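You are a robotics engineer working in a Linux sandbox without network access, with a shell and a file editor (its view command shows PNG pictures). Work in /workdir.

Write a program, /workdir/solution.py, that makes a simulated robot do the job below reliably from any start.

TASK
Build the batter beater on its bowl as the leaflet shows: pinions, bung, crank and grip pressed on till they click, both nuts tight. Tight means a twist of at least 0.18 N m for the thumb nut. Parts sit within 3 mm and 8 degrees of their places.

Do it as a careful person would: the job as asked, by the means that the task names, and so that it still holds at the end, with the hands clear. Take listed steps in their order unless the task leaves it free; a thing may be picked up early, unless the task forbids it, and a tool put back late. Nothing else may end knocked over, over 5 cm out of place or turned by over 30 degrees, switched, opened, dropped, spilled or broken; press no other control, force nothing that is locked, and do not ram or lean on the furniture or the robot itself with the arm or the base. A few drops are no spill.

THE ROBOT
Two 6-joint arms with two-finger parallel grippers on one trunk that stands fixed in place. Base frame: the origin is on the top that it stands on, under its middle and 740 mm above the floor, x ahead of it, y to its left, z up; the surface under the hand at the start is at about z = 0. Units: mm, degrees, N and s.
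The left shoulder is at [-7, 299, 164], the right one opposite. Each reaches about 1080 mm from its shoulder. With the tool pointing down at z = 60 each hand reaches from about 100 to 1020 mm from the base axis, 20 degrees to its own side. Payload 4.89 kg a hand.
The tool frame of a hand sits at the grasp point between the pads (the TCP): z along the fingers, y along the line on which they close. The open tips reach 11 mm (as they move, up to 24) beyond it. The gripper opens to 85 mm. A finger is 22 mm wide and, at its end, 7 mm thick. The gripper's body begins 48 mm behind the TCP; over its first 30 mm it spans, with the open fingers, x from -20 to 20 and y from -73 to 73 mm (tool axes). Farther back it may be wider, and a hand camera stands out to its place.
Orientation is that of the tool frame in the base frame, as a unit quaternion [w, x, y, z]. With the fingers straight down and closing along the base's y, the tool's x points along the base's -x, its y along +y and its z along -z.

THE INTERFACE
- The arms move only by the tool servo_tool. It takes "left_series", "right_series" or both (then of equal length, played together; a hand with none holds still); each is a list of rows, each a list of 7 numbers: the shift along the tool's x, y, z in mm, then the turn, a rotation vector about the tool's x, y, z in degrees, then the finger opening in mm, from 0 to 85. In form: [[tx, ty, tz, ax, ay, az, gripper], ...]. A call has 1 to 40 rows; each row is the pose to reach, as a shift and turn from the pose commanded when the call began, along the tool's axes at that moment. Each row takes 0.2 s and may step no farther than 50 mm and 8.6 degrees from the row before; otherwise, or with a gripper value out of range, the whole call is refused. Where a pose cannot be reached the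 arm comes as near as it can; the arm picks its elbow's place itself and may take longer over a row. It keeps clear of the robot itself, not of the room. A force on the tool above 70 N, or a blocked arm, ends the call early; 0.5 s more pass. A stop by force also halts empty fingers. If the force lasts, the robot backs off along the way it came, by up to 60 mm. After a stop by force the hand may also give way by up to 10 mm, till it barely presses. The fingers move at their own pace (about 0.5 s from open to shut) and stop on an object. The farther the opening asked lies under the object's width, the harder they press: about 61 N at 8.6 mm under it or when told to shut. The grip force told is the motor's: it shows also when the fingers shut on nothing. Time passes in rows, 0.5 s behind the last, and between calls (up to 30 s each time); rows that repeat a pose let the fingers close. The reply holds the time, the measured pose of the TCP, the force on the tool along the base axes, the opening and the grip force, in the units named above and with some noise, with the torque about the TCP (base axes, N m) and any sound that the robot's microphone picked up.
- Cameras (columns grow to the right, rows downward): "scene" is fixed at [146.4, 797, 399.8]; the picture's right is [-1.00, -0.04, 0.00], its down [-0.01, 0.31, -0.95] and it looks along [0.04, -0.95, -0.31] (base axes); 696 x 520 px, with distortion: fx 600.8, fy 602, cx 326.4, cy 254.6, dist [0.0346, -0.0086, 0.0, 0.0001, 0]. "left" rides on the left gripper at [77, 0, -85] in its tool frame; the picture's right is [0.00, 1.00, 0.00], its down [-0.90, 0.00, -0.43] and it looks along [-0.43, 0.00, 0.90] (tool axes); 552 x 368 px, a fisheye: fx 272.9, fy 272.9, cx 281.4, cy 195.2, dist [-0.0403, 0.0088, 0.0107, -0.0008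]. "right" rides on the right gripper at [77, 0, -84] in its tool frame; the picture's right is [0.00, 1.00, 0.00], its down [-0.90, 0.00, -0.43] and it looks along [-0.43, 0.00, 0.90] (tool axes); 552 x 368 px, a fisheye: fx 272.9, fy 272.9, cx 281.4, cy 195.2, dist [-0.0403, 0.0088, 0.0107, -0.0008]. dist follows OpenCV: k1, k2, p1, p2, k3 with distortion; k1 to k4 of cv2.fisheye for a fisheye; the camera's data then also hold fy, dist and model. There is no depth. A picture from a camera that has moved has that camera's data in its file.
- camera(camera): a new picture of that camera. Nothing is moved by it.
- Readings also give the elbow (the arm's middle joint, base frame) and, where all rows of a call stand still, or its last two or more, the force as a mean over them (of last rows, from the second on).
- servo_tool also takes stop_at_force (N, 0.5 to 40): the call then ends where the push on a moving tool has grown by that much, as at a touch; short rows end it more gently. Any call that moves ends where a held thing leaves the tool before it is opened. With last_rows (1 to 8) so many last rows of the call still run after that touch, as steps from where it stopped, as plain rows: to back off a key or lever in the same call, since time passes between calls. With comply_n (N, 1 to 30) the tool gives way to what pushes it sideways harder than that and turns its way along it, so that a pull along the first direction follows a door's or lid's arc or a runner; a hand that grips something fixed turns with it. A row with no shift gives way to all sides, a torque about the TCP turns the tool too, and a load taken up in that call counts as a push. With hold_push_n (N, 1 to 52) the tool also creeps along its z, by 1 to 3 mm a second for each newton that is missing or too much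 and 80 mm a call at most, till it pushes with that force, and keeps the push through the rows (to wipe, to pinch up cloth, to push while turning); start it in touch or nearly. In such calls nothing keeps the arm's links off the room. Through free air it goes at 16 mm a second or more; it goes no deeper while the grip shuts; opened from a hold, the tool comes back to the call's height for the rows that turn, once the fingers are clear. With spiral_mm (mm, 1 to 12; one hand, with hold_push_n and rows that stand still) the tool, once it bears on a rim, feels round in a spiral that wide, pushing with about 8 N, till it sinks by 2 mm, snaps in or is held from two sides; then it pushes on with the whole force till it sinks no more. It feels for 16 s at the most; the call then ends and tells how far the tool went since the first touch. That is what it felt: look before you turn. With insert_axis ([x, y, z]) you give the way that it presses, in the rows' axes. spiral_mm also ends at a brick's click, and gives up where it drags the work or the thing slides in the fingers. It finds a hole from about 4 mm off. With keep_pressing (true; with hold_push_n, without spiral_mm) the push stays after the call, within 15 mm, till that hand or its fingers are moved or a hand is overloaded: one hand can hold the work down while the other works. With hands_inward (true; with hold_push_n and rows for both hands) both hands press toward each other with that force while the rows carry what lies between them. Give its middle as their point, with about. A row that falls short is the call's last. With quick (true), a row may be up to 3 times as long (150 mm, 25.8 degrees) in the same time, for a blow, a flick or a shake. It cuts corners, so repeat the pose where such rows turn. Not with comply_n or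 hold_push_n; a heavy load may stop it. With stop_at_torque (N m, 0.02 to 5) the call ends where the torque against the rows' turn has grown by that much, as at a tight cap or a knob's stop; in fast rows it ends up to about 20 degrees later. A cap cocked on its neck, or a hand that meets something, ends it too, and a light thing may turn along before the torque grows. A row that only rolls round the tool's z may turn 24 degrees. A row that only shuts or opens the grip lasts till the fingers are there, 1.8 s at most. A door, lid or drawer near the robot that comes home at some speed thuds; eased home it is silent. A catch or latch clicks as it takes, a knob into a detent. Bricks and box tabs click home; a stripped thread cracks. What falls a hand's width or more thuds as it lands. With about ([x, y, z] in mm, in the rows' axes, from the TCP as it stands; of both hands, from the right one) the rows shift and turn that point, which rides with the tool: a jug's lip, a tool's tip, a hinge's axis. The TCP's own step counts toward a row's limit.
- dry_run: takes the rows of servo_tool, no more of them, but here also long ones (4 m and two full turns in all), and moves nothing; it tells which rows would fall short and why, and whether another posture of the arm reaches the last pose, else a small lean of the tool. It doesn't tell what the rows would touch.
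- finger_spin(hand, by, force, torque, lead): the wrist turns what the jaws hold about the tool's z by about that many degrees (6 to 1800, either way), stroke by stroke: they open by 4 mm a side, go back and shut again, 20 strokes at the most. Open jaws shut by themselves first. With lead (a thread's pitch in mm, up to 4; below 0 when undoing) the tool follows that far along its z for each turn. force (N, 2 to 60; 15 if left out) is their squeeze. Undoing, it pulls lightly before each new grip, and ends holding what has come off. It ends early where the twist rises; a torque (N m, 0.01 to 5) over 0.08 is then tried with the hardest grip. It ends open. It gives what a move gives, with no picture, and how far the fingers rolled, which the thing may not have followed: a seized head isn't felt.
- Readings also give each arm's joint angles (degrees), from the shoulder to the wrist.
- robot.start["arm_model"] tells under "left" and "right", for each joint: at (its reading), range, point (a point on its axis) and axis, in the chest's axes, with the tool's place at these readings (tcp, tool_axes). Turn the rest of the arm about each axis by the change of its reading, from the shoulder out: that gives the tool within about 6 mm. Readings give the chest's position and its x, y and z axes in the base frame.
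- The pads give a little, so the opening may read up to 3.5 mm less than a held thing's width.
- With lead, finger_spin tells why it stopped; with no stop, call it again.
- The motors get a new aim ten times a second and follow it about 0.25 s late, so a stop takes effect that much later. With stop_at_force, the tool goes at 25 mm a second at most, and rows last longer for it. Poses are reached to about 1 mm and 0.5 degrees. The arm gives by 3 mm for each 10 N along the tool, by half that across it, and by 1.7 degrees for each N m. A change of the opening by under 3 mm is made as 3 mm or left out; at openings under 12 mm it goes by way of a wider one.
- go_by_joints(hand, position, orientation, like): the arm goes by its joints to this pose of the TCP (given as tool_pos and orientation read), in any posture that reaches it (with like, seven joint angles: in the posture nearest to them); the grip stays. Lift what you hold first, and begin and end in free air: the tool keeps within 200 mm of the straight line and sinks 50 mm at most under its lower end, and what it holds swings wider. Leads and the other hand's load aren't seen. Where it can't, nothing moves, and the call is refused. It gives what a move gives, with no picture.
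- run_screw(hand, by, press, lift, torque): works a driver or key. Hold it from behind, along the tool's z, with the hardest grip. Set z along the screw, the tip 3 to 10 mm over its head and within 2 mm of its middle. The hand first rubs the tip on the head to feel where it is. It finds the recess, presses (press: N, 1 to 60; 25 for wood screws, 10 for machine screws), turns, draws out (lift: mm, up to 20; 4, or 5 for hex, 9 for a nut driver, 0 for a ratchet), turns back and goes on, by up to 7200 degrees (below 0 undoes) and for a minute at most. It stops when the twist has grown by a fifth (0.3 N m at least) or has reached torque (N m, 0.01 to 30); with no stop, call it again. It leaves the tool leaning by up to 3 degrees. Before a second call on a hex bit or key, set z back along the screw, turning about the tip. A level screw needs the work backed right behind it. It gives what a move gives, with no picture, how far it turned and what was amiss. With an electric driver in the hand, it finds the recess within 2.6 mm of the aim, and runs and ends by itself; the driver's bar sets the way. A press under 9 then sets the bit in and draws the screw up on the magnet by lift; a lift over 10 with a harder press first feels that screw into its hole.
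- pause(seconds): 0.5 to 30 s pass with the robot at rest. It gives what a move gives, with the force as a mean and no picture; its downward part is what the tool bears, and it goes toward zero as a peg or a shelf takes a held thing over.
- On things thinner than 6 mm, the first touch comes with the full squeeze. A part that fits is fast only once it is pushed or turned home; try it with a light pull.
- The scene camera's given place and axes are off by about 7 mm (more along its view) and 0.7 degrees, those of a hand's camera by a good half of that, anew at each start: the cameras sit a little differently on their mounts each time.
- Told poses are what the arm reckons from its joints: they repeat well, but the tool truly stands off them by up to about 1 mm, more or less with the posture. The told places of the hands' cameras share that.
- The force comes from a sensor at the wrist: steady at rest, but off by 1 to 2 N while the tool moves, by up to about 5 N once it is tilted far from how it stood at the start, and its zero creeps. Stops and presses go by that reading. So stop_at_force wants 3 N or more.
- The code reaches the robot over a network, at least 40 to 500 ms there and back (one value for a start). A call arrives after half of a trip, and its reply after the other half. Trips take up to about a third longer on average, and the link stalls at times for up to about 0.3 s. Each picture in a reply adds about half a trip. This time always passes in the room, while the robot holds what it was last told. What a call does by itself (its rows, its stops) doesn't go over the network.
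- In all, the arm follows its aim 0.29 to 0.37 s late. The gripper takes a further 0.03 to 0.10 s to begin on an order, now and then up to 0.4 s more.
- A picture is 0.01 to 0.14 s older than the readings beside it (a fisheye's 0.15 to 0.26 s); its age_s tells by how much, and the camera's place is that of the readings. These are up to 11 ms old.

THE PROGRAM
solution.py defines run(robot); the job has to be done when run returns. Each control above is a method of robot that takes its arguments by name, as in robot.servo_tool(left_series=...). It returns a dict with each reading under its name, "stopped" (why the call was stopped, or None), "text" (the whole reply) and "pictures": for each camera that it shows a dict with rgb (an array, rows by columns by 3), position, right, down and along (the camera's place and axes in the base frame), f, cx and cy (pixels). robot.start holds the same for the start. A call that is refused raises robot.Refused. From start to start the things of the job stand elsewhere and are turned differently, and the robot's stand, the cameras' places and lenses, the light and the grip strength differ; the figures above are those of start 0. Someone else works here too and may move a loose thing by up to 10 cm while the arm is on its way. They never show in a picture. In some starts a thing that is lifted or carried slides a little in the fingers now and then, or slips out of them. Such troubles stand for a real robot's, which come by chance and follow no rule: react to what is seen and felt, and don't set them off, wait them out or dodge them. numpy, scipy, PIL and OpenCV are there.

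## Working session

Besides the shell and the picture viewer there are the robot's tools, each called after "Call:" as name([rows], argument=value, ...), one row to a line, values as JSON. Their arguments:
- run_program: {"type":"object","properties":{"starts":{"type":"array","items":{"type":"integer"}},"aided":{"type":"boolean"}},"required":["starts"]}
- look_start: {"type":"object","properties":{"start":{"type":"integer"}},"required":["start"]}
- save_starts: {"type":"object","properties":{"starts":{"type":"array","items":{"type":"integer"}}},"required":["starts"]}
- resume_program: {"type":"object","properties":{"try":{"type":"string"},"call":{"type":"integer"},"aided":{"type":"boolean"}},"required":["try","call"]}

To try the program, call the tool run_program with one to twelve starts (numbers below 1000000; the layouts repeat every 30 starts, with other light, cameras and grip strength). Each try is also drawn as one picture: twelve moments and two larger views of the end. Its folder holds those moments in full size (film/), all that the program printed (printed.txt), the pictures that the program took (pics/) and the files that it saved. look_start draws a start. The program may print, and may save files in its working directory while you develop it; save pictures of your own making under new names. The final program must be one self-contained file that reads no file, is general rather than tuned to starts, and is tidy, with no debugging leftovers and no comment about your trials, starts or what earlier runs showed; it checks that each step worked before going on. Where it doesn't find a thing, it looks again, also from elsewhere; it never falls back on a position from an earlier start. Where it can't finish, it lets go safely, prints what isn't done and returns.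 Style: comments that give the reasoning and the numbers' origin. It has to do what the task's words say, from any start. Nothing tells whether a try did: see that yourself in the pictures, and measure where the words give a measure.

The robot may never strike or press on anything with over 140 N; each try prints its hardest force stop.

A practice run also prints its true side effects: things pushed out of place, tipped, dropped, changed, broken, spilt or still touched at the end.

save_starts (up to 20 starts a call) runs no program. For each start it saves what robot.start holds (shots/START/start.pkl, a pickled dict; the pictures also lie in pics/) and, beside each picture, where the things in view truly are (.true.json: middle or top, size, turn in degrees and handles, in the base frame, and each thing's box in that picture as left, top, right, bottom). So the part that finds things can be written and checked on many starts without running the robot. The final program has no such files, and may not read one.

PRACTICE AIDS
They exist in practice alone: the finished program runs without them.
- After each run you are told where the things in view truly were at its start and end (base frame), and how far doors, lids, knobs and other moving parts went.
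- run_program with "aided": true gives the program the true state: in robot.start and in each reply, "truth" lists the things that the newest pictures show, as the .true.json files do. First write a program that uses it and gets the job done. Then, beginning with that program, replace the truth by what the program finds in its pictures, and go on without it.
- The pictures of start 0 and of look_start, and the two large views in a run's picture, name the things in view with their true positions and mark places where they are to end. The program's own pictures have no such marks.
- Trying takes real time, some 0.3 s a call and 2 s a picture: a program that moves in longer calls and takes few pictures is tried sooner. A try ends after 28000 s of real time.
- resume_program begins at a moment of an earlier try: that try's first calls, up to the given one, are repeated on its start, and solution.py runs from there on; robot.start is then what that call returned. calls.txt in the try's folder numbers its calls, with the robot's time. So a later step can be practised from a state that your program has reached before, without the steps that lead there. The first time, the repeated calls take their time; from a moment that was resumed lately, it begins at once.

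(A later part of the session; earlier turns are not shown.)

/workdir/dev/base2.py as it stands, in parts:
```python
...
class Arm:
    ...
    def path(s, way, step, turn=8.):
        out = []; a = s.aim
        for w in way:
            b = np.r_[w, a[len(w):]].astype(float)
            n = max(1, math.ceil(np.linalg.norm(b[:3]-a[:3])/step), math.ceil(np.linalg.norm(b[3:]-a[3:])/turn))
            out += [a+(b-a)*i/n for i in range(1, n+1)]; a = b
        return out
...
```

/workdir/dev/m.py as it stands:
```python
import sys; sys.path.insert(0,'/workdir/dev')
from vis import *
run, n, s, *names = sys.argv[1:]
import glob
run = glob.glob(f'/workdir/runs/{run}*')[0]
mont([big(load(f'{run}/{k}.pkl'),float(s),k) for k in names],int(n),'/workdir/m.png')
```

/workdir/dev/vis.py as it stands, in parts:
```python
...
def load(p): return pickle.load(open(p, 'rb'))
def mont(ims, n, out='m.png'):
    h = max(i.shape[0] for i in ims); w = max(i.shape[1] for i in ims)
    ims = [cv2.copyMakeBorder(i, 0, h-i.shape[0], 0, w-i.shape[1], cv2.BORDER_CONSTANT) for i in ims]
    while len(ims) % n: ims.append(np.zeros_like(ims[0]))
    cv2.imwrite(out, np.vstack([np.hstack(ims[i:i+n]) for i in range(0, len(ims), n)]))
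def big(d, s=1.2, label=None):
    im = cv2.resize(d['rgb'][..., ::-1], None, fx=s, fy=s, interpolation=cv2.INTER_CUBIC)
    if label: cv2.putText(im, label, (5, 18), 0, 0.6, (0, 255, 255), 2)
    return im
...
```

View /workdir/m.png

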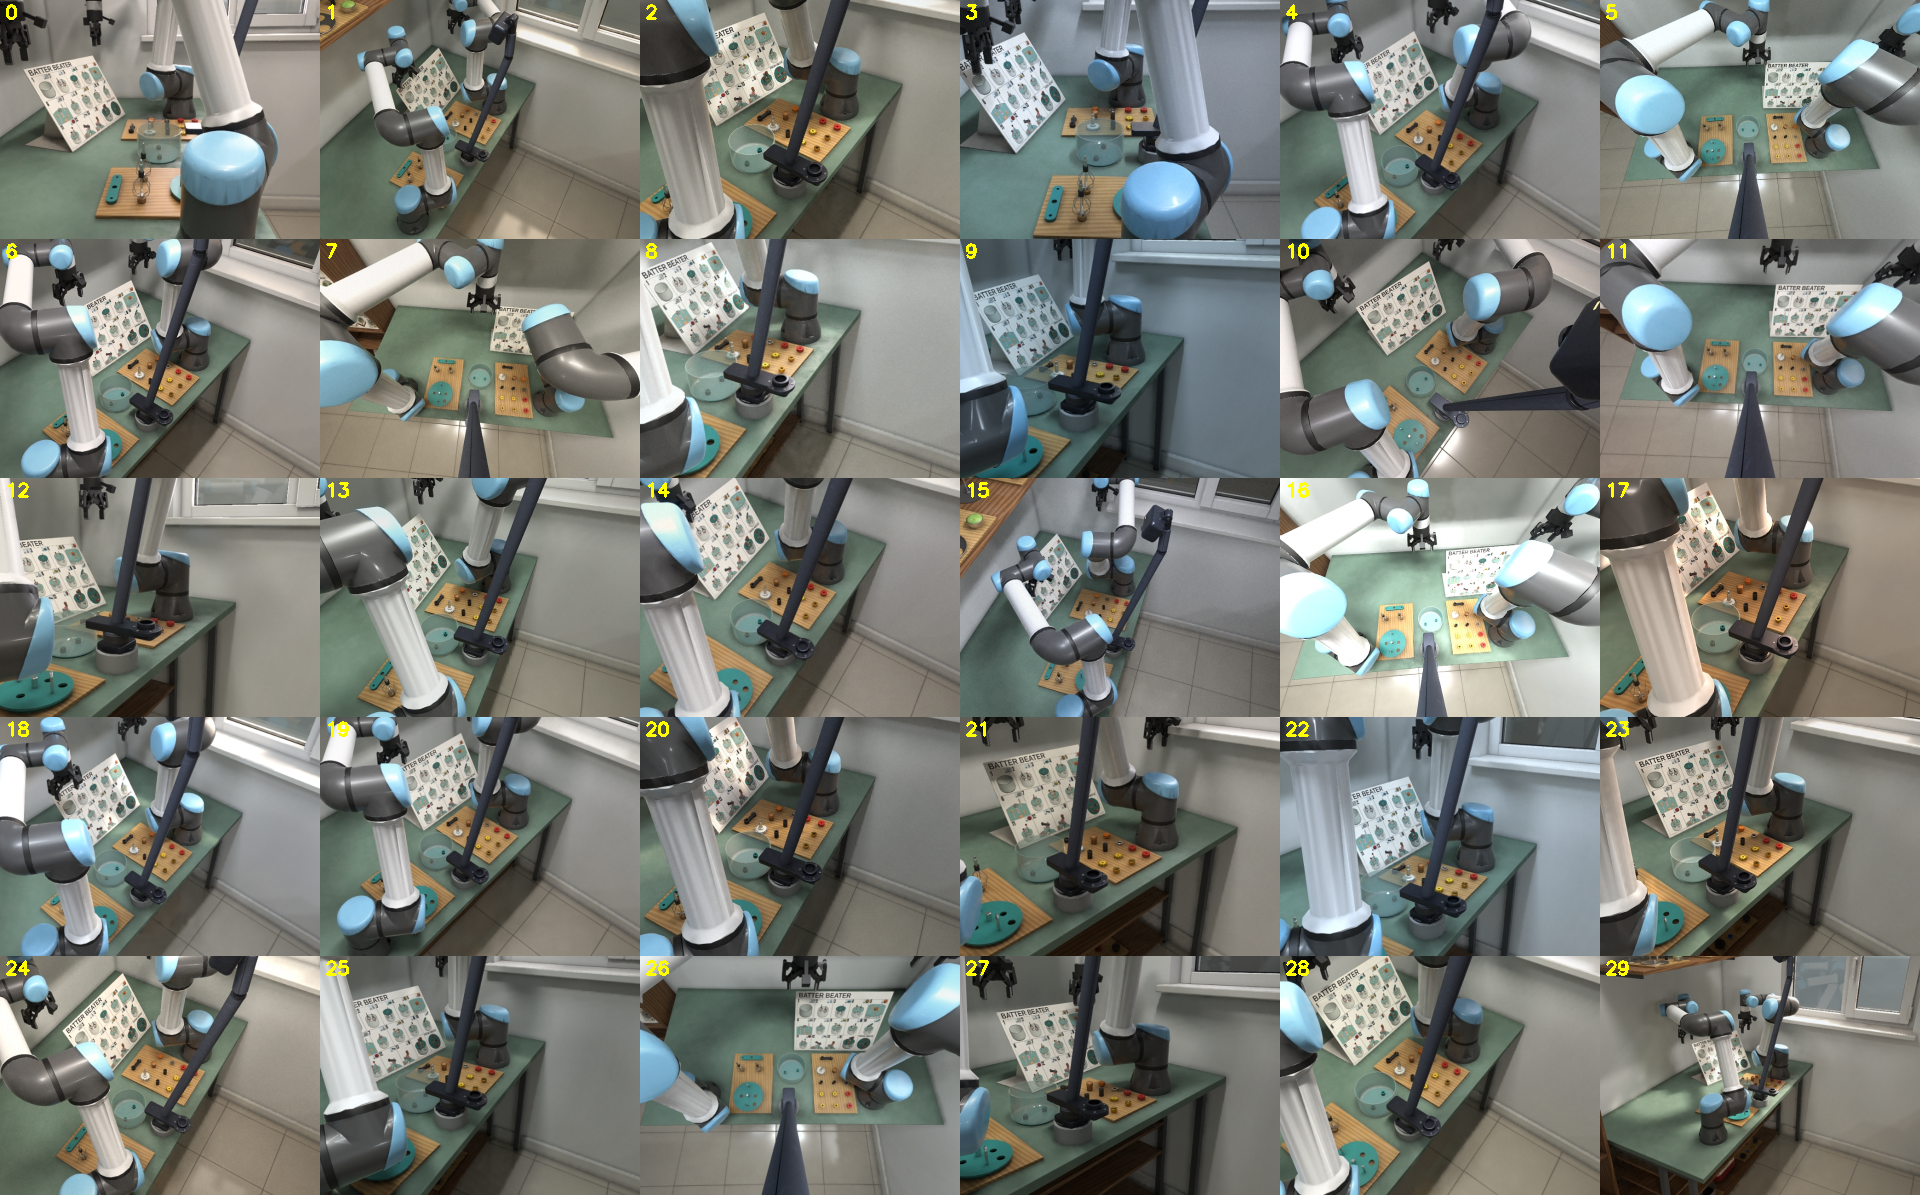

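```bash
cd /workdir; grep -v '^ *T ' runs/014_start0/printed.txt | cut -c1-170 | head -90; cat runs/014_start0/calls.txt | tail -3
```

```text
232.5 l go [121.0, -296.0, 110.5, -90.0, 0.0, 0.0] err [-1.0, 0.0, -1.6, 0.1, -0.1, -0.2] F [-0.6, -0.5, 0.5] M [0.05, -0.1, -0.01] gap 38.1 0.0  
234.4 l go [121.7, -296.0, 65.5, -90.0, 0.0, 0.0] err [-0.8, 0.5, -1.0, 0.1, -0.1, -0.2] F [-0.5, -0.5, 0.9] M [0.07, -0.09, -0.01] gap 38.1 0.1  
236.1 l go [121.6, -296.4, 35.5, -90.0, 0.0, 0.0] err [-0.9, 0.9, -1.1, 0.1, -0.1, -0.2] F [-0.6, -0.4, 0.4] M [0.03, -0.1, -0.02] gap 38.1 0.0  
237.4 l go [121.6, -296.4, 35.5, -90.0, 0.0, 0.0] err [-0.9, 0.9, -1.1, 0.1, -0.1, -0.2] F [-0.4, -0.5, 0.9] M [0.07, -0.06, -0.02] gap 20.7 60.8  
239.3 l go [121.6, -296.4, 55.5, -90.0, 0.0, 0.0] err [-0.7, 0.7, -0.5, 0.1, -0.1, -0.2] F [-0.5, -0.6, 0.2] M [0.08, -0.09, -0.05] gap 20.7 60.2  
241.0 l go [121.6, -296.4, 200.0, -90.0, 0.0, 0.0] err [-0.8, -0.0, -1.1, 0.1, -0.1, -0.2] F [-0.6, -0.5, 0.3] M [0.06, -0.09, -0.01] gap 20.7 60.3  
244.3 l go [156.3, -14.1, 168.9, -123.0, 0.0, 0.0] err [-0.6, 0.4, -0.8, -0.1, -0.3, -0.2] F [-0.5, -0.5, 0.7] M [0.06, -0.08, 0.0] gap 20.7 60.8  
246.1 l go [156.7, -13.8, 150.9, -123.0, 0.0, 0.0] err [0.0, 0.0, -0.1, -0.1, -0.3, -0.2] F [-0.5, -0.6, 0.6] M [0.06, -0.06, 0.0] gap 20.7 60.6  
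247.5 l go [156.3, -13.6, 141.9, -123.0, 0.0, 0.0] err [0.3, -0.3, -0.1, -0.1, -0.2, -0.1] F [-0.3, -0.7, 0.7] M [0.08, -0.05, 0.0] gap 20.7 61.0  
249.8 l go [156.3, -13.6, 137.4, -123.0, 0.0, 0.0] err [0.3, -0.5, 0.0, -0.1, -0.3, -0.2] F [-0.4, -0.7, 0.8] M [0.1, -0.05, -0.02] gap 20.7 61.2 {'stopped in row': 'the 
   bottom at [156.3 -14.4 113. ] seat 93.5
251.8 l go [156.3, -13.6, 137.4, -123.0, 0.0, 0.0] err [0.3, -0.5, 0.2, -0.1, -0.3, -0.2] F [-0.4, -0.6, 0.8] M [0.09, -0.05, -0.02] gap 26.9 0.0  
253.2 l go [156.3, -13.6, 207.4, -123.0, 0.0, 0.0] err [-0.1, 0.0, 0.4, -0.1, -0.2, -0.1] F [-0.7, -0.7, 0.3] M [0.09, -0.1, 0.0] gap 26.9 0.1  
256.4 l go [188.0, -168.0, 129.0, -90.0, 0.0, 0.0] err [-0.7, -0.1, -0.5, -0.2, -0.2, -0.1] F [-0.7, -0.5, 0.7] M [0.06, -0.1, 0.0] gap 26.9 0.0  
258.3 l go [188.5, -167.9, 84.0, -90.0, 0.0, 0.0] err [-0.6, 0.3, -0.9, -0.2, -0.2, -0.1] F [-0.6, -0.5, 0.6] M [0.07, -0.1, -0.02] gap 26.9 0.2  
259.8 l go [188.4, -168.2, 54.0, -90.0, 0.0, 0.0] err [-0.6, 0.3, 0.2, -0.2, -0.2, -0.1] F [-0.5, -0.6, 0.8] M [0.06, -0.07, 0.02] gap 26.9 0.0  
261.2 l go [188.4, -168.2, 54.0, -90.0, 0.0, 0.0] err [-0.6, 0.4, 0.3, -0.2, -0.3, -0.0] F [-0.9, -0.3, 1.2] M [0.05, -0.16, 0.0] gap 12.1 61.3  
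263.0 l go [188.4, -168.2, 74.0, -90.0, 0.0, 0.0] err [-0.6, 0.3, 0.4, -0.2, -0.2, -0.1] F [-0.7, -0.7, -0.3] M [0.09, -0.11, 0.0] gap 12.1 60.5  
264.8 l go [188.4, -168.2, 220.0, -90.0, 0.0, 0.0] err [-0.8, -0.1, 0.1, -0.2, -0.2, -0.1] F [-0.6, -0.9, 0.1] M [0.12, -0.09, -0.01] gap 12.1 60.8  
267.3 l go [156.0, -13.8, 188.8, -88.0, 0.0, 0.0] err [-0.1, 0.2, 0.0, -0.3, -0.2, -0.1] F [-0.7, -0.8, 0.3] M [0.11, -0.11, -0.02] gap 12.1 60.3  
269.1 l go [156.1, -13.9, 170.8, -88.0, 0.0, 0.0] err [-0.2, -0.1, 0.4, -0.3, -0.2, -0.1] F [-0.8, 0.1, 0.2] M [-0.02, -0.12, -0.02] gap 12.1 60.6  
270.4 l go [156.1, -13.8, 161.8, -88.0, 0.0, 0.0] err [0.1, -0.2, 0.0, -0.3, -0.2, -0.1] F [-0.7, -0.5, 0.2] M [0.07, -0.1, 0.0] gap 12.1 60.6  
273.9 l go [156.1, -13.8, 146.1, -88.0, 0.0, 0.0] err [-0.2, 0.2, 0.0, -0.3, -0.2, -0.1] F [-0.4, -0.4, 1.1] M [0.07, -0.1, -0.01] gap 12.1 61.1 {'stopped in row': 'the f
   bottom at [155.8 -13.6 101.8] seat 102.5
275.7 l go [156.1, -13.8, 146.1, -88.0, 0.0, 0.0] err [-0.2, 0.2, 0.0, -0.3, -0.2, -0.1] F [-0.5, -0.4, 0.8] M [0.05, -0.09, -0.01] gap 18.4 0.0  
277.0 l go [156.1, -13.8, 216.1, -88.0, 0.0, 0.0] err [-0.2, -0.0, 0.2, -0.3, -0.1, -0.1] F [-0.5, -0.7, 0.3] M [0.11, -0.08, -0.03] gap 18.4 0.0  
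280.4 l go [63.0, -230.0, 111.0, -90.0, 0.0, 0.0] err [-0.6, 0.7, -0.5, -0.1, -0.2, -0.0] F [-0.6, -0.5, 0.7] M [0.07, -0.1, -0.02] gap 45.2 0.0  
282.3 l go [63.4, -230.5, 66.0, -90.0, 0.0, 0.0] err [-0.9, 0.4, -0.3, -0.1, -0.1, 0.1] F [-0.6, -0.5, 0.9] M [0.07, -0.12, 0.01] gap 45.2 0.0  
283.9 l go [63.6, -230.3, 36.0, -90.0, 0.0, 0.0] err [-1.0, -0.0, -0.2, -0.1, -0.0, 0.2] F [-0.7, -0.5, 0.8] M [0.07, -0.1, 0.0] gap 45.2 0.0  
285.8 l go [63.6, -230.3, 36.0, -90.0, 0.0, 0.0] err [-1.1, 0.2, -0.1, -0.1, -0.0, 0.2] F [-0.4, -0.5, 1.0] M [0.07, -0.07, -0.02] gap 28.4 60.9  
287.7 l go [63.6, -230.3, 56.0, -90.0, 0.0, 0.0] err [-0.5, 0.7, -0.6, -0.1, -0.0, 0.0] F [-0.6, -0.5, -0.1] M [0.07, -0.08, 0.0] gap 28.4 60.9  
289.7 l go [63.6, -230.3, 220.0, -90.0, 0.0, 0.0] err [-0.7, 0.5, -0.5, -0.1, -0.0, 0.0] F [-0.6, -0.5, 0.3] M [0.07, -0.1, -0.01] gap 28.4 60.3  
292.8 l go [157.2, -48.1, 168.4, -88.0, 0.0, 0.0] err [-0.2, 0.1, -0.3, -0.2, -0.3, -0.2] F [-0.5, -0.3, 0.5] M [0.05, -0.07, -0.01] gap 28.4 60.5  
294.6 l go [157.3, -48.1, 150.4, -88.0, 0.0, 0.0] err [-0.1, -0.2, 0.2, -0.2, -0.3, -0.2] F [-0.7, -0.5, 0.7] M [0.07, -0.07, -0.01] gap 28.4 60.7  
295.9 l go [157.3, -48.0, 141.4, -88.0, 0.0, 0.0] err [-0.2, -0.0, -0.4, -0.2, -0.3, -0.2] F [-1.0, -0.4, 1.1] M [0.05, -0.11, -0.02] gap 28.4 60.4  
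299.1 l go [157.3, -48.0, 129.2, -88.0, 0.0, 0.0] err [0.2, -0.6, 0.0, -0.2, -0.3, -0.2] F [-0.3, -0.4, 1.7] M [0.07, -0.03, -0.03] gap 28.4 60.6 {'stopped in row': 'the 
   bottom at [157.4 -48.4 103.3] seat 102
301.0 l go [157.3, -48.0, 129.2, -88.0, 0.0, 0.0] err [0.0, 0.3, 0.1, -0.2, -0.3, -0.2] F [-0.3, -0.4, 0.4] M [0.08, -0.05, -0.02] gap 34.0 0.0  
302.4 l go [157.3, -48.0, 199.2, -88.0, 0.0, 0.0] err [0.1, -0.1, -0.1, -0.2, -0.1, -0.1] F [-0.4, -0.6, 0.3] M [0.08, -0.07, -0.02] gap 34.0 0.1  
304.6 l go [157.3, -51.0, 177.5, -88.0, 0.0, 0.0] err [0.1, 0.6, 0.5, -0.2, -0.1, -0.1] F [-0.4, -0.4, 0.8] M [0.06, -0.07, -0.01] gap 12.1 0.1  
306.4 l go [157.2, -51.4, 145.5, -88.0, 0.0, 0.0] err [-0.0, 0.3, -0.1, -0.2, -0.2, -0.1] F [-0.4, -0.4, 1.0] M [0.08, -0.06, 0.0] gap 12.1 0.1  
308.6 l go [157.2, -51.4, 137.5, -88.0, 0.0, 0.0] err [0.3, -0.0, 0.0, -0.2, -0.1, -0.1] F [-0.7, -0.6, 1.6] M [0.09, -0.09, -0.01] gap 12.1 0.0 {'stopped in row': 'the f
310.5 l press [157.2, -52.5, 137.1, -88.2, -0.0, 0.0] {'hold_push_n': 15} err [-0.0, -1.1, -0.4, -0.2, -0.0, 0.0] F [-0.5, -0.4, 15.4] M [0.2, -0.06, 0.0] gap 12.1 0.0  
312.5 l press [157.6, -53.0, 136.7, -88.2, 0.1, 0.1] {'hold_push_n': 25} err [0.4, -1.6, 5.6, -0.2, 0.1, 0.1] F [-0.6, 0.6, 24.7] M [0.21, -0.08, -0.01] gap 12.4 0.2  
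314.4 l press [157.7, -52.9, 135.9, -88.2, 0.0, 0.2] {'hold_push_n': 35} err [0.5, -1.5, 8.8, -0.2, 0.0, 0.2] F [-1.0, 3.4, 35.2] M [0.32, 0.01, -0.02] gap 12.4 1.4 {'hea
315.8 l go [157.2, -51.4, 141.9, -88.0, 0.0, 0.0] err [-0.2, -0.3, 0.0, -0.2, -0.2, -0.1] F [-0.8, -0.6, 0.4] M [0.09, -0.12, -0.04] gap 12.1 0.1  
317.2 l go [157.2, -51.4, 201.9, -88.0, 0.0, 0.0] err [-0.4, -0.0, 0.2, -0.2, -0.1, -0.1] F [-0.5, -1.1, 0.1] M [0.15, -0.08, -0.02] gap 12.1 0.2  
320.2 l go [63.0, -164.0, 111.0, -90.0, 0.0, 0.0] err [-0.6, 0.2, -0.3, -0.2, 0.0, -0.3] F [-0.4, -0.4, 0.8] M [0.05, -0.05, 0.0] gap 45.2 0.1  
322.1 l go [63.4, -164.1, 66.0, -90.0, 0.0, 0.0] err [-0.6, 0.4, 0.4, -0.2, 0.0, -0.3] F [-0.4, -0.6, 0.8] M [0.08, -0.08, -0.01] gap 45.2 0.1  
323.7 l go [63.4, -164.3, 36.0, -90.0, 0.0, 0.0] err [-0.7, 0.0, -0.2, -0.2, 0.0, -0.3] F [-0.1, -0.8, 0.6] M [0.11, -0.01, -0.01] gap 45.2 0.1  
325.7 l go [63.4, -164.3, 36.0, -90.0, 0.0, 0.0] err [-0.7, 0.3, -0.1, -0.2, 0.0, -0.3] F [-0.2, -0.5, 1.0] M [0.08, -0.01, -0.01] gap 28.4 60.6  
327.5 l go [63.4, -164.3, 56.0, -90.0, 0.0, 0.0] err [-1.0, 0.5, 0.2, -0.2, 0.0, -0.3] F [-0.1, -0.7, 0.4] M [0.08, -0.02, -0.01] gap 28.4 61.8  
329.5 l go [63.4, -164.3, 220.0, -90.0, 0.0, 0.0] err [-0.7, 0.4, -0.2, -0.2, 0.0, -0.3] F [-0.5, -0.8, -0.1] M [0.11, -0.08, -0.04] gap 28.4 60.2  
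332.6 l go [154.2, 20.0, 168.4, -87.0, 0.0, 0.0] err [-0.0, -0.3, 0.7, -0.2, -0.2, 0.1] F [-0.1, -0.7, 0.9] M [0.13, 0.02, -0.01] gap 28.4 57.8  
334.4 l go [154.2, 20.1, 150.4, -87.0, 0.0, 0.0] err [-0.3, -0.2, 0.2, -0.2, -0.2, 0.1] F [-0.2, -0.6, 0.7] M [0.08, -0.04, -0.02] gap 28.4 57.3  
335.7 l go [154.5, 20.1, 141.4, -87.0, 0.0, 0.0] err [-0.6, -0.0, -0.1, -0.2, -0.2, 0.1] F [-0.1, -0.4, 0.7] M [0.05, -0.02, -0.02] gap 28.4 57.5  
338.4 l go [154.5, 20.1, 134.7, -87.0, 0.0, 0.0] err [-0.2, -0.8, 0.0, -0.2, -0.2, 0.1] F [-0.3, -0.7, 1.6] M [0.1, -0.02, 0.0] gap 28.4 57.8 {'stopped in row': 'the forc
   bottom at [154.3  19.4 108.8] seat 102
340.2 l go [154.5, 20.1, 134.7, -87.0, 0.0, 0.0] err [-0.4, 0.2, -0.2, -0.2, -0.2, 0.1] F [-0.2, -0.9, 0.7] M [0.12, -0.03, -0.03] gap 34.9 0.1  
341.6 l go [154.5, 20.1, 204.7, -87.0, 0.0, 0.0] err [-0.2, -0.0, 0.2, -0.2, -0.1, 0.1] F [-0.3, -0.6, 0.0] M [0.08, -0.05, -0.02] gap 34.9 0.1  
343.9 l go [154.1, 22.9, 177.5, -87.0, 0.0, 0.0] err [0.1, 0.1, -0.4, -0.2, -0.2, 0.1] F [-0.1, -0.4, 0.8] M [0.06, -0.02, 0.0] gap 11.6 0.1  
345.6 l go [154.0, 22.9, 145.5, -87.0, 0.0, 0.0] err [-0.1, 0.3, -0.5, -0.2, -0.2, 0.1] F [0.1, -0.9, 0.5] M [0.13, 0.0, 0.01] gap 11.6 0.0  
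347.8 l go [154.0, 22.9, 137.6, -87.0, 0.0, 0.0] err [0.4, -0.4, 0.0, -0.2, -0.2, 0.1] F [-0.3, -1.1, 1.1] M [0.16, -0.02, -0.01] gap 11.6 0.1 {'stopped in row': 'the for
349.8 l press [154.3, 22.1, 137.1, -87.2, 0.1, 0.2] {'hold_push_n': 15} err [0.3, -0.8, -0.5, -0.2, 0.1, 0.2] F [-0.1, -0.7, 15.6] M [0.1, 0.03, -0.01] gap 11.6 0.2  
351.7 l press [154.9, 21.6, 135.9, -87.2, 0.1, 0.2] {'hold_push_n': 25} err [0.9, -1.3, 4.9, -0.2, 0.1, 0.2] F [-0.7, 2.0, 24.1] M [0.11, 0.09, -0.01] gap 12.1 0.3 {'hear
353.1 l go [154.0, 22.9, 141.9, -87.0, 0.0, 0.0] err [0.1, 0.3, 0.2, -0.2, -0.2, 0.0] F [-0.5, -0.9, 0.0] M [0.12, -0.09, -0.03] gap 11.6 0.1  
354.4 l go [154.0, 22.9, 202.1, -87.0, 0.0, 0.0] err [-0.5, -0.2, 1.0, -0.2, -0.1, 0.1] F [-0.3, -0.7, 0.3] M [0.09, -0.03, -0.01] gap 11.6 0.0  
358.0 l go [121.0, -230.0, 119.0, -90.0, 0.0, 0.0] err [-0.9, -0.2, 0.4, -0.2, -0.2, -0.3] F [0.0, -1.2, 0.7] M [0.17, 0.01, -0.01] gap 31.6 0.1  
359.9 l go [121.6, -229.9, 74.0, -90.0, 0.0, 0.0] err [-0.6, 0.2, 0.7, -0.2, -0.2, -0.3] F [-0.2, -0.9, 0.7] M [0.13, -0.03, -0.01] gap 31.6 0.1  
361.4 l go [121.4, -230.1, 44.0, -90.0, 0.0, 0.0] err [-0.6, 0.3, -0.4, -0.2, -0.2, -0.3] F [-0.1, -0.7, 0.6] M [0.08, -0.01, -0.01] gap 31.6 0.0  
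362.8 l go [121.4, -230.1, 44.0, -90.0, 0.0, 0.0] err [-0.6, 0.3, -0.2, -0.2, -0.2, -0.3] F [-0.1, -0.8, 1.0] M [0.09, 0.0, -0.01] gap 15.1 61.1  
364.6 l go [121.4, -230.1, 64.0, -90.0, 0.0, 0.0] err [-0.5, 0.4, 0.3, -0.2, -0.2, -0.3] F [-0.2, -0.7, 0.1] M [0.08, -0.02, -0.01] gap 15.1 60.4  
366.4 l go [121.4, -230.1, 220.0, -90.0, 0.0, 0.0] err [-0.6, 0.4, 0.4, -0.2, -0.2, -0.3] F [-0.2, -0.7, 0.2] M [0.11, -0.04, 0.0] gap 15.1 60.8  
370.2 l go [110.3, -17.4, 202.3, -177.0, 0.0, 0.0] err [-0.1, 0.2, 1.1, -0.0, 0.2, -0.0] F [-0.1, -0.9, 0.6] M [0.13, 0.0, 0.0] gap 15.1 61.3  
372.1 l go [110.3, -17.5, 184.3, -177.0, 0.0, 0.0] err [-0.2, 0.6, 0.5, -0.0, 0.3, -0.0] F [-0.3, -0.7, 0.7] M [0.1, -0.07, -0.01] gap 15.1 60.1  
373.4 l go [110.4, -17.8, 175.3, -177.0, 0.0, 0.0] err [-0.1, 0.1, 0.5, -0.0, 0.3, -0.0] F [0.0, -0.7, 0.5] M [0.12, 0.0, -0.02] gap 15.1 60.7  
375.7 l go [110.4, -17.8, 171.2, -177.0, 0.0, 0.0] err [-0.0, -0.4, 0.0, -0.0, 0.2, -0.0] F [0.1, -0.4, 0.9] M [0.13, 0.0, -0.01] gap 15.1 61.3 {'stopped in row': 'the fo
   bottom at [110.1 -18.2 137.4] seat 93.5
377.5 l go [110.4, -17.8, 171.2, -177.0, 0.0, 0.0] err [-0.1, -0.4, 0.0, -0.0, 0.2, -0.0] F [0.1, -0.7, 0.6] M [0.1, 0.01, -0.01] gap 21.2 0.0  
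378.8 l go [110.4, -17.8, 241.2, -177.0, 0.0, 0.0] err [-0.1, 0.1, -0.1, -0.0, 0.2, -0.0] F [-0.1, -0.3, 0.2] M [0.05, -0.03, -0.03] gap 21.2 0.1  
383.5 l go [121.0, -164.0, 119.0, -90.0, 0.0, 0.0] err [-0.4, 0.3, -0.3, -0.2, -0.1, -0.1] F [-0.2, -1.0, 0.6] M [0.15, -0.03, 0.0] gap 32.0 0.1  
385.3 l go [121.3, -164.2, 74.0, -90.0, 0.0, 0.0] err [-1.0, 0.2, -0.5, -0.2, -0.2, -0.1] F [0.1, -0.8, 0.5] M [0.11, 0.01, -0.01] gap 32.0 0.0  
386.9 l go [121.7, -164.1, 44.0, -90.0, 0.0, 0.0] err [-1.0, 0.0, -0.2, -0.2, -0.2, -0.1] F [-0.3, -0.8, 0.6] M [0.11, -0.05, 0.0] gap 32.0 0.0  
388.2 l go [121.7, -164.1, 44.0, -90.0, 0.0, 0.0] err [-0.9, 0.0, -0.1, -0.2, -0.1, -0.1] F [0.0, -0.5, 0.8] M [0.09, -0.02, -0.01] gap 15.1 60.8  
390.1 l go [121.7, -164.1, 64.0, -90.0, 0.0, 0.0] err [-1.2, 0.2, -0.4, -0.2, -0.1, -0.1] F [-0.1, -0.6, 0.3] M [0.09, -0.01, -0.02] gap 15.1 61.3  
391.8 l go [121.7, -164.1, 220.0, -90.0, 0.0, 0.0] err [-0.7, 0.2, 0.3, -0.2, -0.1, -0.1] F [-0.1, -0.8, 0.0] M [0.13, 0.0, 0.0] gap 15.1 60.6  
395.6 l go [201.8, -12.6, 202.4, -177.0, 0.0, 0.0] err [-0.0, 0.3, 0.6, 0.1, -0.0, -0.1] F [0.0, -0.6, 1.0] M [0.08, -0.02, -0.02] gap 15.1 60.7  
397.5 l go [201.9, -12.8, 184.4, -177.0, 0.0, 0.0] err [0.1, -0.2, 0.3, 0.2, -0.0, -0.1] F [-0.2, -0.6, 0.8] M [0.07, -0.06, 0.0] gap 15.1 60.5  
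398.8 l go [201.7, -12.5, 175.4, -177.0, 0.0, 0.0] err [-0.1, 0.4, -0.1, 0.1, 0.1, -0.2] F [0.0, -0.8, 0.5] M [0.11, -0.03, -0.01] gap 15.1 60.3  
405.6 l go [201.7, -12.5, 126.6, -177.0, 0.0, 0.0] err [0.1, -0.3, 0.0, 0.1, 0.1, -0.1] F [-0.2, -0.9, 1.0] M [0.13, -0.04, 0.0] gap 15.1 61.2 {'stopped in row': 'the for
297 407.5 s servo_tool
298 408.9 s servo_tool
299 409.2 s camera
```

```bash
cd /workdir && cat dev/a1.py dev/a2.py; python3 - <<'E'
import pickle
d=pickle.load(open('runs/014_start0/gear_over.pkl','rb'))
print({k:(v if k not in('rgb','truth') else '...') for k,v in d.items()})
s=pickle.load(open('shots/3/start.pkl','rb'))
print([k for k in s])
print(s['text'][:1500])
E
```

```text
def run(robot):
    b = Bot(robot); H = 'right'
    for h in ('left', 'right'):
        p, R = b.pose(h); b.go(h, ([p[0], p[1], max(360, p[2])], R))
    b.go('left', ([330, 150, 380], down(-45))); b.park('left')
    b.go(H, ([330, -400, 380], down(20)), ([260, -180, 340], down(60)), ([200, 0, 260], down(90)))
    b.go(H, ([153, 20, 170], down(90))); b.snap(H, 'bowl0', ['bowl'])
    bowl = b.truth('whisking bowl'); B = np.array(bowl['centre'][:2]); a = math.radians(bowl['yaw']); u = np.array([math.cos(a), math.sin(a)])
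    yaw = bowl['yaw']+180
    for i, (W, S) in enumerate((([192, 155], B+34*u), ([192, 245], B-34*u))):
        b.go(H, ([*W, 170], down(90)), grip=34); b.snap(H, f'w{i}_hover', ['whisk'])
        W = b.truth('wire whisk head', W)['centre'][:2]
        b.go(H, ([*W, 125], down(90))); b.go(H, ([*W, 99], down(90)), step=15); b.snap(H, f'w{i}_open')
        b.still(H, 1, 0); b.snap(H, f'w{i}_shut', ['whisk'])
        b.go(H, ([*W, 120], down(90)), step=8); b.go(H, ([*W, 200], down(90))); b.snap(H, f'w{i}_up', ['whisk'])
        b.go(H, ([*S, 200], down(yaw))); b.go(H, ([*S, 130], down(yaw))); b.snap(H, f'w{i}_over', ['whisk', 'bowl'])
        b.go(H, ([*S, 108], down(yaw)), step=12)
        for z in (104, 101, 98, 95, 92, 89):
            r = b.go(H, ([*S, z], down(yaw)), step=2, stop_at_force=4)
            if r['stopped']: print(r['text']); break
        b.snap(H, f'w{i}_in', ['whisk', 'bowl'])
        b.still(H, 1, 30); b.snap(H, f'w{i}_rel', ['whisk', 'bowl'])
        b.go(H, ([*S, 170], down(yaw))); b.snap(H, f'w{i}_done', ['whisk', 'bowl'])
    b.go(H, ([*(B+[0, 50]), 170], down(90))); b.snap(H, 'wboth', ['whisk', 'bowl'])
    b.go(H, ([*(B+[-50, 0]), 190], down(180))); b.snap(H, 'wboth2', ['whisk', 'bowl'])
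def run(robot):
    r = Arm(robot, 'right', 180); l = Arm(robot, 'left', -90)
    r.snap('x'); bowl = r.truth('bowl'); B = np.array(bowl['centre'][:2])+[1, 0]; by = bowl['yaw']
    D = np.array([53., 200])
    r.go([103, 100, 200, 180, 0, 0], [*D, 130], grip=30); r.snap('d_hover', ['deck'])
    r.to(D, 80); r.to(D, 50, step=15); r.snap('d_open')
    r.still(grip=0); r.snap('d_shut', ['deck'])
    r.z(70, step=10); r.z(185); r.snap('d_up', ['deck'])
    r.go([153, 150, 185], [*B, 185, by+270]); r.snap('d_over', ['deck', 'bowl'])
    r.to(B, 160); r.snap('d_over2', ['deck', 'bowl']); r.to(B, 135, step=10, stop_at_force=5)
    for z in (130, 126, 123, 120, 117):
        if r.z(z, step=2, stop_at_force=5)['stopped']: break
    r.snap('d_in', ['deck', 'bowl', 'whisk'])
    r.still(grip=26); r.snap('d_rel', ['deck', 'bowl', 'whisk'])
    r.z(200); r.snap('d_done', ['deck', 'bowl', 'whisk'])
    r.go([170, -60, 260, 90]); r.park(); l.unpark()
    l.go([200, 0, 300, -90], [B[0], B[1]-50, 200], grip=40); l.snap('cal0', ['deck'])
    l.go([B[0]-35, B[1]-35, 230, -135]); l.snap('cal1')
    l.go([B[0]-50, B[1], 180, -180]); l.snap('cal2')
    l.go([B[0]-10, B[1]+10, 180, -215]); l.snap('cal3')
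    l.go([B[0]+10, B[1]-10, 180, -60]); l.snap('cal4')
    l.go([130, -230, 200, -90]); l.snap('board')
{'position': array([154.5,  63.2, 275.3]), 'right': array([ 0.9995,  0.0313, -0.0028]), 'down': array([ 0.0295, -0.9035,  0.4275]), 'along': array([ 0.0109, -0.4274, -0.904 ]), 'f': 272.9, 'cx': 281.4, 'cy': 195.2, 'fy': 272.9, 'dist': array([-0.0403,  0.0088,  0.0107, -0.0008]), 'model': 'fisheye', 'age_s': 0.233, 'rgb': '...', 'tool': (array([155.9, -13.6, 188.8]), array([[-0.0296723 ,  0.99955859, -0.00147603],
       [ 0.9995506 ,  0.02967829,  0.00421836],
       [ 0.0042603 , -0.00135019, -0.99999001]])), 'gap': 12.1, 'truth': '...'}
['stopped', 'text', 'time_s', 'left_tool_pos', 'left_orientation', 'left_force', 'left_moment', 'left_finger_gap', 'left_gripper_force', 'left_joint angles', 'left_elbow', 'right_tool_pos', 'right_orientation', 'right_force', 'right_moment', 'right_finger_gap', 'right_gripper_force', 'right_joint angles', 'right_elbow', 'chest position', 'chest axes', 'pictures', 'arm_model']
time_s: 0.0
left_tool_pos: [472.6, -45.4, 267.3]
left_orientation: [-0.001, -0.001, 1.0, 0.0]
left_force: [0.0, 0.0, 0.0]
left_moment: [0.0, 0.0, 0.0]
left_finger_gap: 85.1
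left_gripper_force: 0.0
left_joint angles: [36.0, 16.5, 0.0, 82.6, 99.0, 90.0, 36.1]
left_elbow: [154.1, 343.1, 571.1]
right_tool_pos: [502.2, -529.1, 285.5]
right_orientation: [0.0, 0.0, 1.0, 0.0]
right_force: [0.0, 0.0, 0.0]
right_moment: [0.0, 0.0, 0.0]
right_finger_gap: 85.1
right_gripper_force: 0.1
right_joint angles: [-31.0, -7.1, 0.0, 105.7, 98.5, 90.0, -31.1]
right_elbow: [19.1, -387.1, 586.1]
chest position: [0.1, 0.1, 164.0]
chest axes: [[1.0, 0.0004, 0.0], [-0.0004, 1.0, 0.0], [0.0, 0.0, 1.0]]
```

```bash
cd /workdir && python3 - <<'E'
import sys; sys.path.insert(0,'dev')
from vis import *
L=[('011','board'),('011','cal0'),('011','d_hover'),('009','bowl0'),('009','w0_hover'),('009','w0_over'),('011','d_over'),('011','d_over2'),('009','w0_open')]
mont([big(load(f'runs/{r}_start0/{k}.pkl'),1.15,k) for r,k in L],3)
E
```

```text
(no output)
```

View /workdir/m.png

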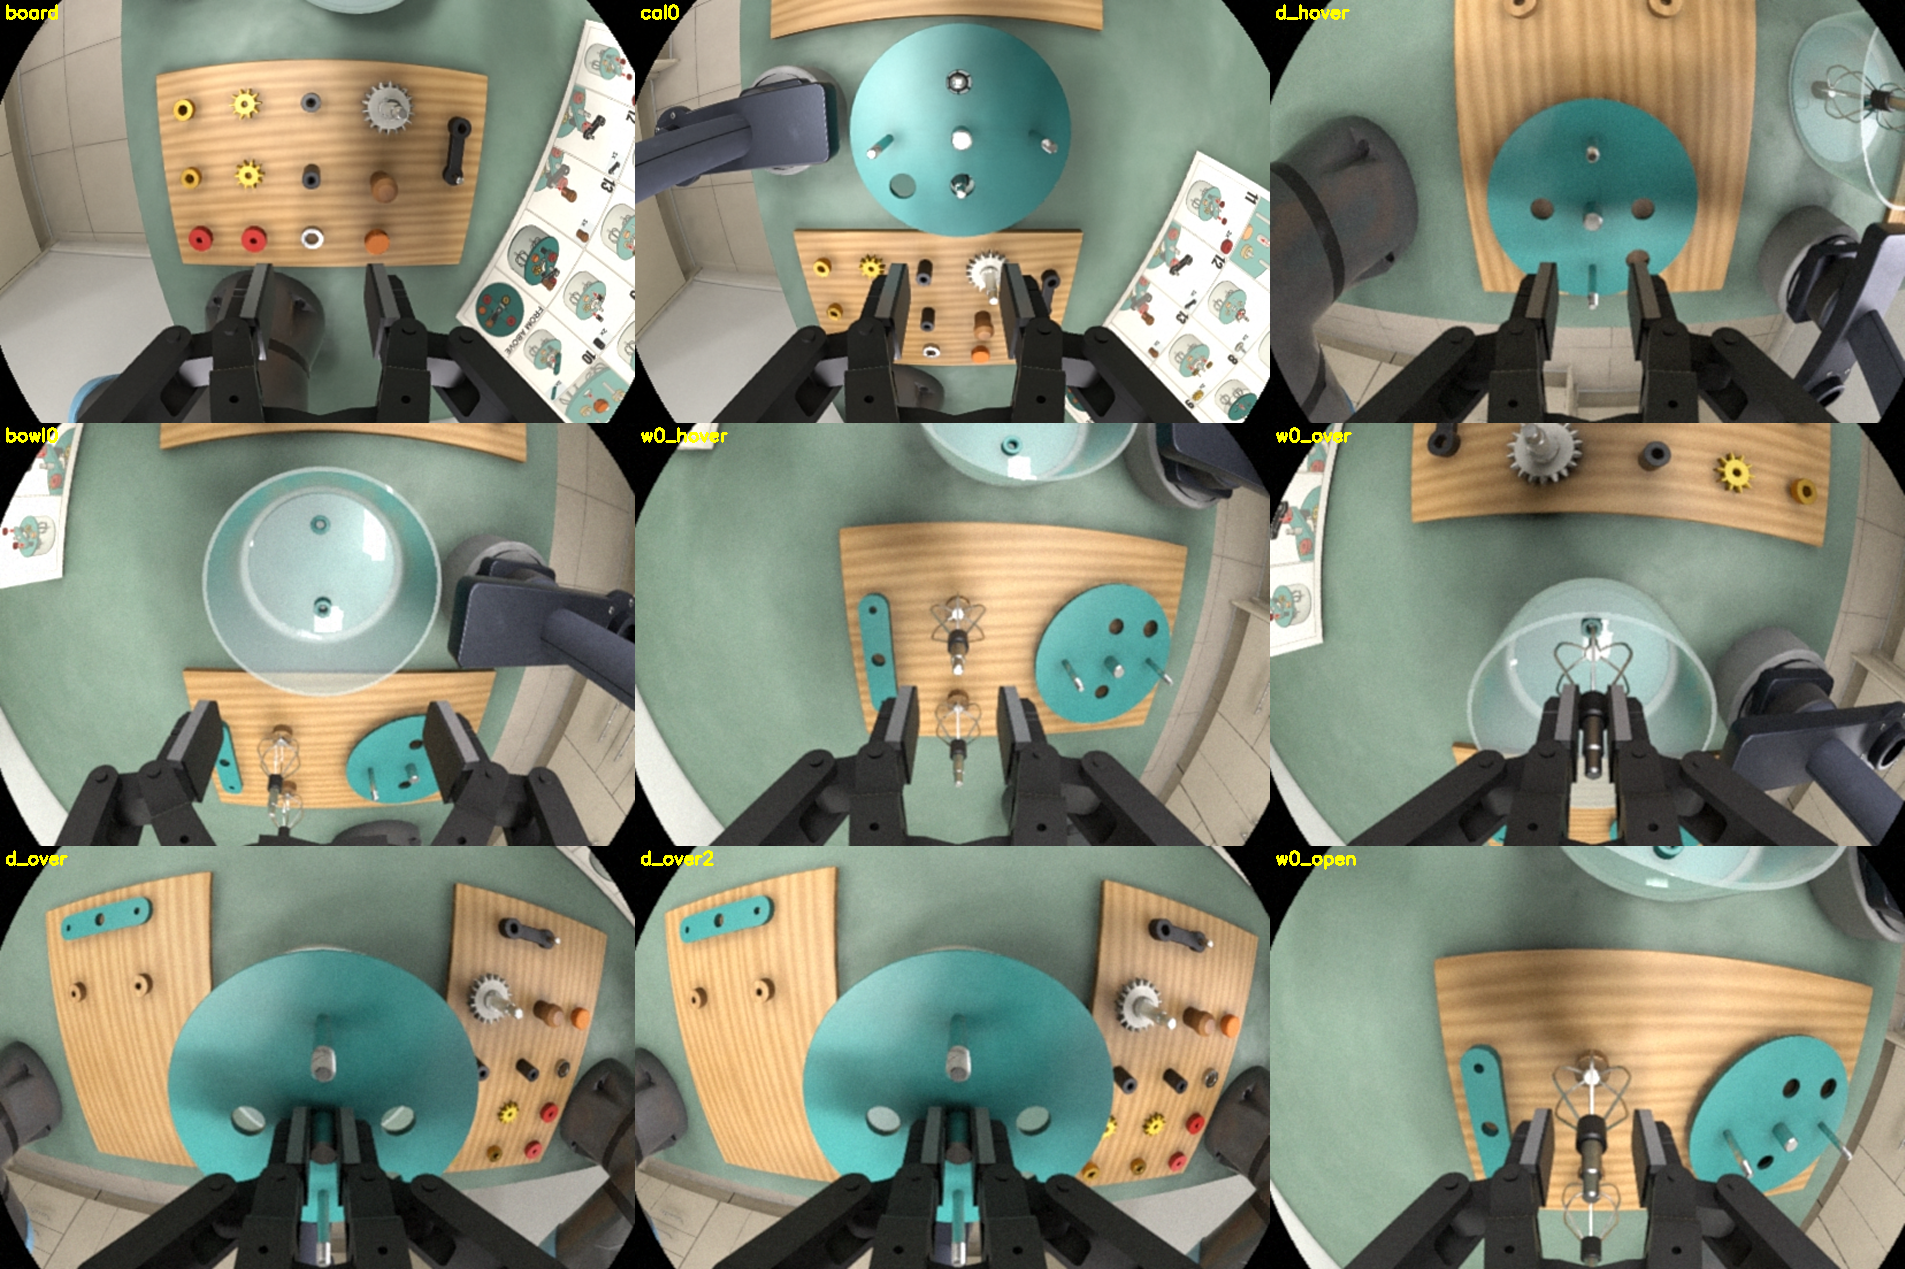

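```bash
cd /workdir && cat runs/*/printed.txt | grep -oE "(STOP .*|'stopped[^}]*|stopped in row[^}]*|out of reach[^}]*|'heard[^,}]*)" | sed -E 's/[0-9.-]+/N/g' | cut -c1-260 | sort | uniq -c | sort -rn | head -30; grep -h -A25 'chest axes' runs/009_start0/printed.txt | cut -c1-400 | head -12; grep -h 'allow a turn' runs/*/printed.txt | cut -c1-900 | head -2
```

```text
     16 out of reach, approached as far as the arm can': 'row N (row N: the arm would meet the other arm; short by N mm and N degrees)', 'the right wrist leant on something, up to N N': '', 'head pan, tilt': [N, N], 'hardest press of base, trunk or arm so far': 'N N',
     13 'stopped in row': 'the force on the tool changed by as much as was asked; the c'
     10 'stopped': None, 'time_s': N, 'left_tool_pos': [N, N, N], 'left_orientation': [N, N, N, N], 'left_force': [N, N, N], 'left_moment': [N, N, N], 'left_finger_gap': N, 'left_gripper_force': N, 'left_joint angles': [N, N, N, N, N, N, N], 'left_elbow': [N, N, N], '
      7 'stopped in row N (left hand)': "the force on the tool changed by as much as was asked; the commanded pose now lies on the row's line, as far along as the tool got"
      6 'stopped': None, 'text': 'every row is in reach', 'every row is in reach': '', 'truth': [{'name': 'whisking bowl', 'centre': [N, N, N], 'size': [N, N, N], 'yaw': N, 'tilt': N, 'foot_top_z': [N, N]
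      6 'heard': 'snap'
      2 stopped in row N (right hand): the force on the tool changed by as much as was asked; the commanded pose now lies on the row's line, as far along as the tool got
      2 out of reach, approached as far as the arm can': 'row N (row N: the arm would meet the other arm; short by N mm and N degrees)', 'head pan, tilt': [N, N]
      2 out of reach, approached as far as the arm can': 'row N (row N: joint N at its end (N is at the shoulder); short by N mm and N degrees)'
      2 'stopped': 'stopped in row N (right hand): the arm was blocked (hand on something outside); the commanded pose is now the measured one', 'time_s': N, 'tool_pos': [N, N, N], 'orientation': [N, N, N, N], 'force': [N, N, N], 'moment': [N, N, N], 'finger_gap': N, 
      2 'stopped': "stopped in row N (right hand): the force on the tool changed by as much as was asked; the commanded pose now lies on the row's line, as far along as the tool got", 'time_s': N, 'tool_pos': [N, N, N], 'orientation': [N, N, N, N], 'force': [N, N, N],
      1 'stopped': None, 'text': 'left hand would fall short: row N, N, N (row N: the arm would meet the other arm; short by N mm and N degrees; no clear posture reaches the last pose from here; it does with the tool turned by [N, N, N] degrees about the base axes)', 
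      1 'stopped in row': 'the torque grew by the amount asked; the commanded pose is now the measured one'
      1 'stopped in row N (right hand)': "the force on the tool changed by as much as was asked; the commanded pose now lies on the row's line, as far along as the tool got"
chest axes: [[1.0, 0.0, 0.0], [0.0, 1.0, 0.0], [0.0, 0.0, 1.0]]
stopped in row 2 (right hand): the force on the tool changed by as much as was asked; the commanded pose now lies on the row's line, as far along as the tool got
   TRUTH {'name': 'whisking bowl', 'centre': [152.0, -13.0, 44.0], 'size': [140.0, 140.0, 88.0], 'yaw': -88.0, 'tilt': 0, 'foot_top_z': [0.0, 88.0]}
   TRUTH {'name': 'wire whisk head', 'centre': [192.0, 245.0, 64.0], 'size': [49.0, 44.0, 108.0], 'yaw': -90.0, 'tilt': 0, 'foot_top_z': [10.0, 118.0]}
   TRUTH {'name': 'wire whisk head', 'centre': [154.0, -46.0, 59.0], 'size': [49.0, 44.0, 108.0], 'yaw': -88.0, 'tilt': 1, 'foot_top_z': [5.0, 113.0]}
still right 30 {}
    {'time_s': 42.5, 'tool_pos': [155.0, -46.2, 94.0], 'orientation': [0.002, 0.719, -0.695, -0.001], 'force': [-1.0, -0.9, 0.1], 'mean force': [-0.95, -0.98, 0.09], 'moment': [0.13, -0.16, 0.01], 'finger_gap': 30.4, 'gripper_force': 0.1, 'joint angles': [55.3, -5.3, 0.0, 135.0, 129.5, 89.8, -36.6]}
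   TRUTH {'name': 'whisking bowl', 'centre': [152.0, -13.0, 44.0], 'size': [140.0, 140.0, 88.0], 'yaw': -88.0, 'tilt': 0, 'foot_top_z': [0.0, 88.0]}
   TRUTH {'name': 'wire whisk head', 'centre': [192.0, 245.0, 64.0], 'size': [49.0, 44.0, 108.0], 'yaw': -90.0, 'tilt': 0, 'foot_top_z': [10.0, 118.0]}
   TRUTH {'name': 'wire whisk head', 'centre': [154.0, -47.0, 59.0], 'size': [49.0, 44.0, 108.0], 'yaw': -88.0, 'tilt': 0, 'foot_top_z': [5.0, 112.0]}
go right [154.2 -47.  170. ]
    {'time_s': 44.4, 'tool_pos': [153.6, -47.1, 169.8], 'orientation': [-0.001, 0.719, -0.695, 0.002], 'force': [0.0, -0.4, -1.0], 'moment': [0.06, -0.01, -0.01], 'finger_gap': 30.4, 'gripper_force': 0.1, 'joint angles': [55.7, -12.9, 0.0, 128.0, 115.3, 90.2, -36.3]}
    {'stopped': None, 'time_s': 1.7, 'left_tool_pos': [551.3, -100.8, 420.1], 'left_orientation': [0.0, 0.0, 1.0, 0.0], 'left_force': [-0.2, -0.2, -0.7], 'left_moment': [0.01, -0.03, -0.01], 'left_finger_gap': 85.2, 'left_gripper_force': 0.0, 'left_joint angles': [35.9, 34.4, 0.0, 33.6, 68.0, 90.0, 35.9], 'left_elbow': [249.9, 273.9, 514.9], 'right_tool_pos': [378.5, -483.2, 322.4], 'right_orientation': [0.0, 0.0, 1.0, 0.0], 'right_force': [-0.3, -0.1, 0.1], 'right_moment': [0.02, -0.04, 0.01], 'right_finger_gap': 85.2, 'right_gripper_force': 0.1, 'right_joint angles': [-35.6, -27.4, 0.0, 114.0, 86.6, 90.0, -35.6], 'right_elbow': [-95.0, -300.9, 541.0], "left joints allow a turn about the tool's z of": [210.0, -140.0]} []
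left joints allow a turn about the tool's z of: [210.0, -140.0]
```

```bash
cd /workdir && python3 dev/m.py 019 3 1.15 nut1_hover nut1_shut nut1_over nut1_done crank_hover crank_over grip_hover grip_over end
```

```text
(no output)
```

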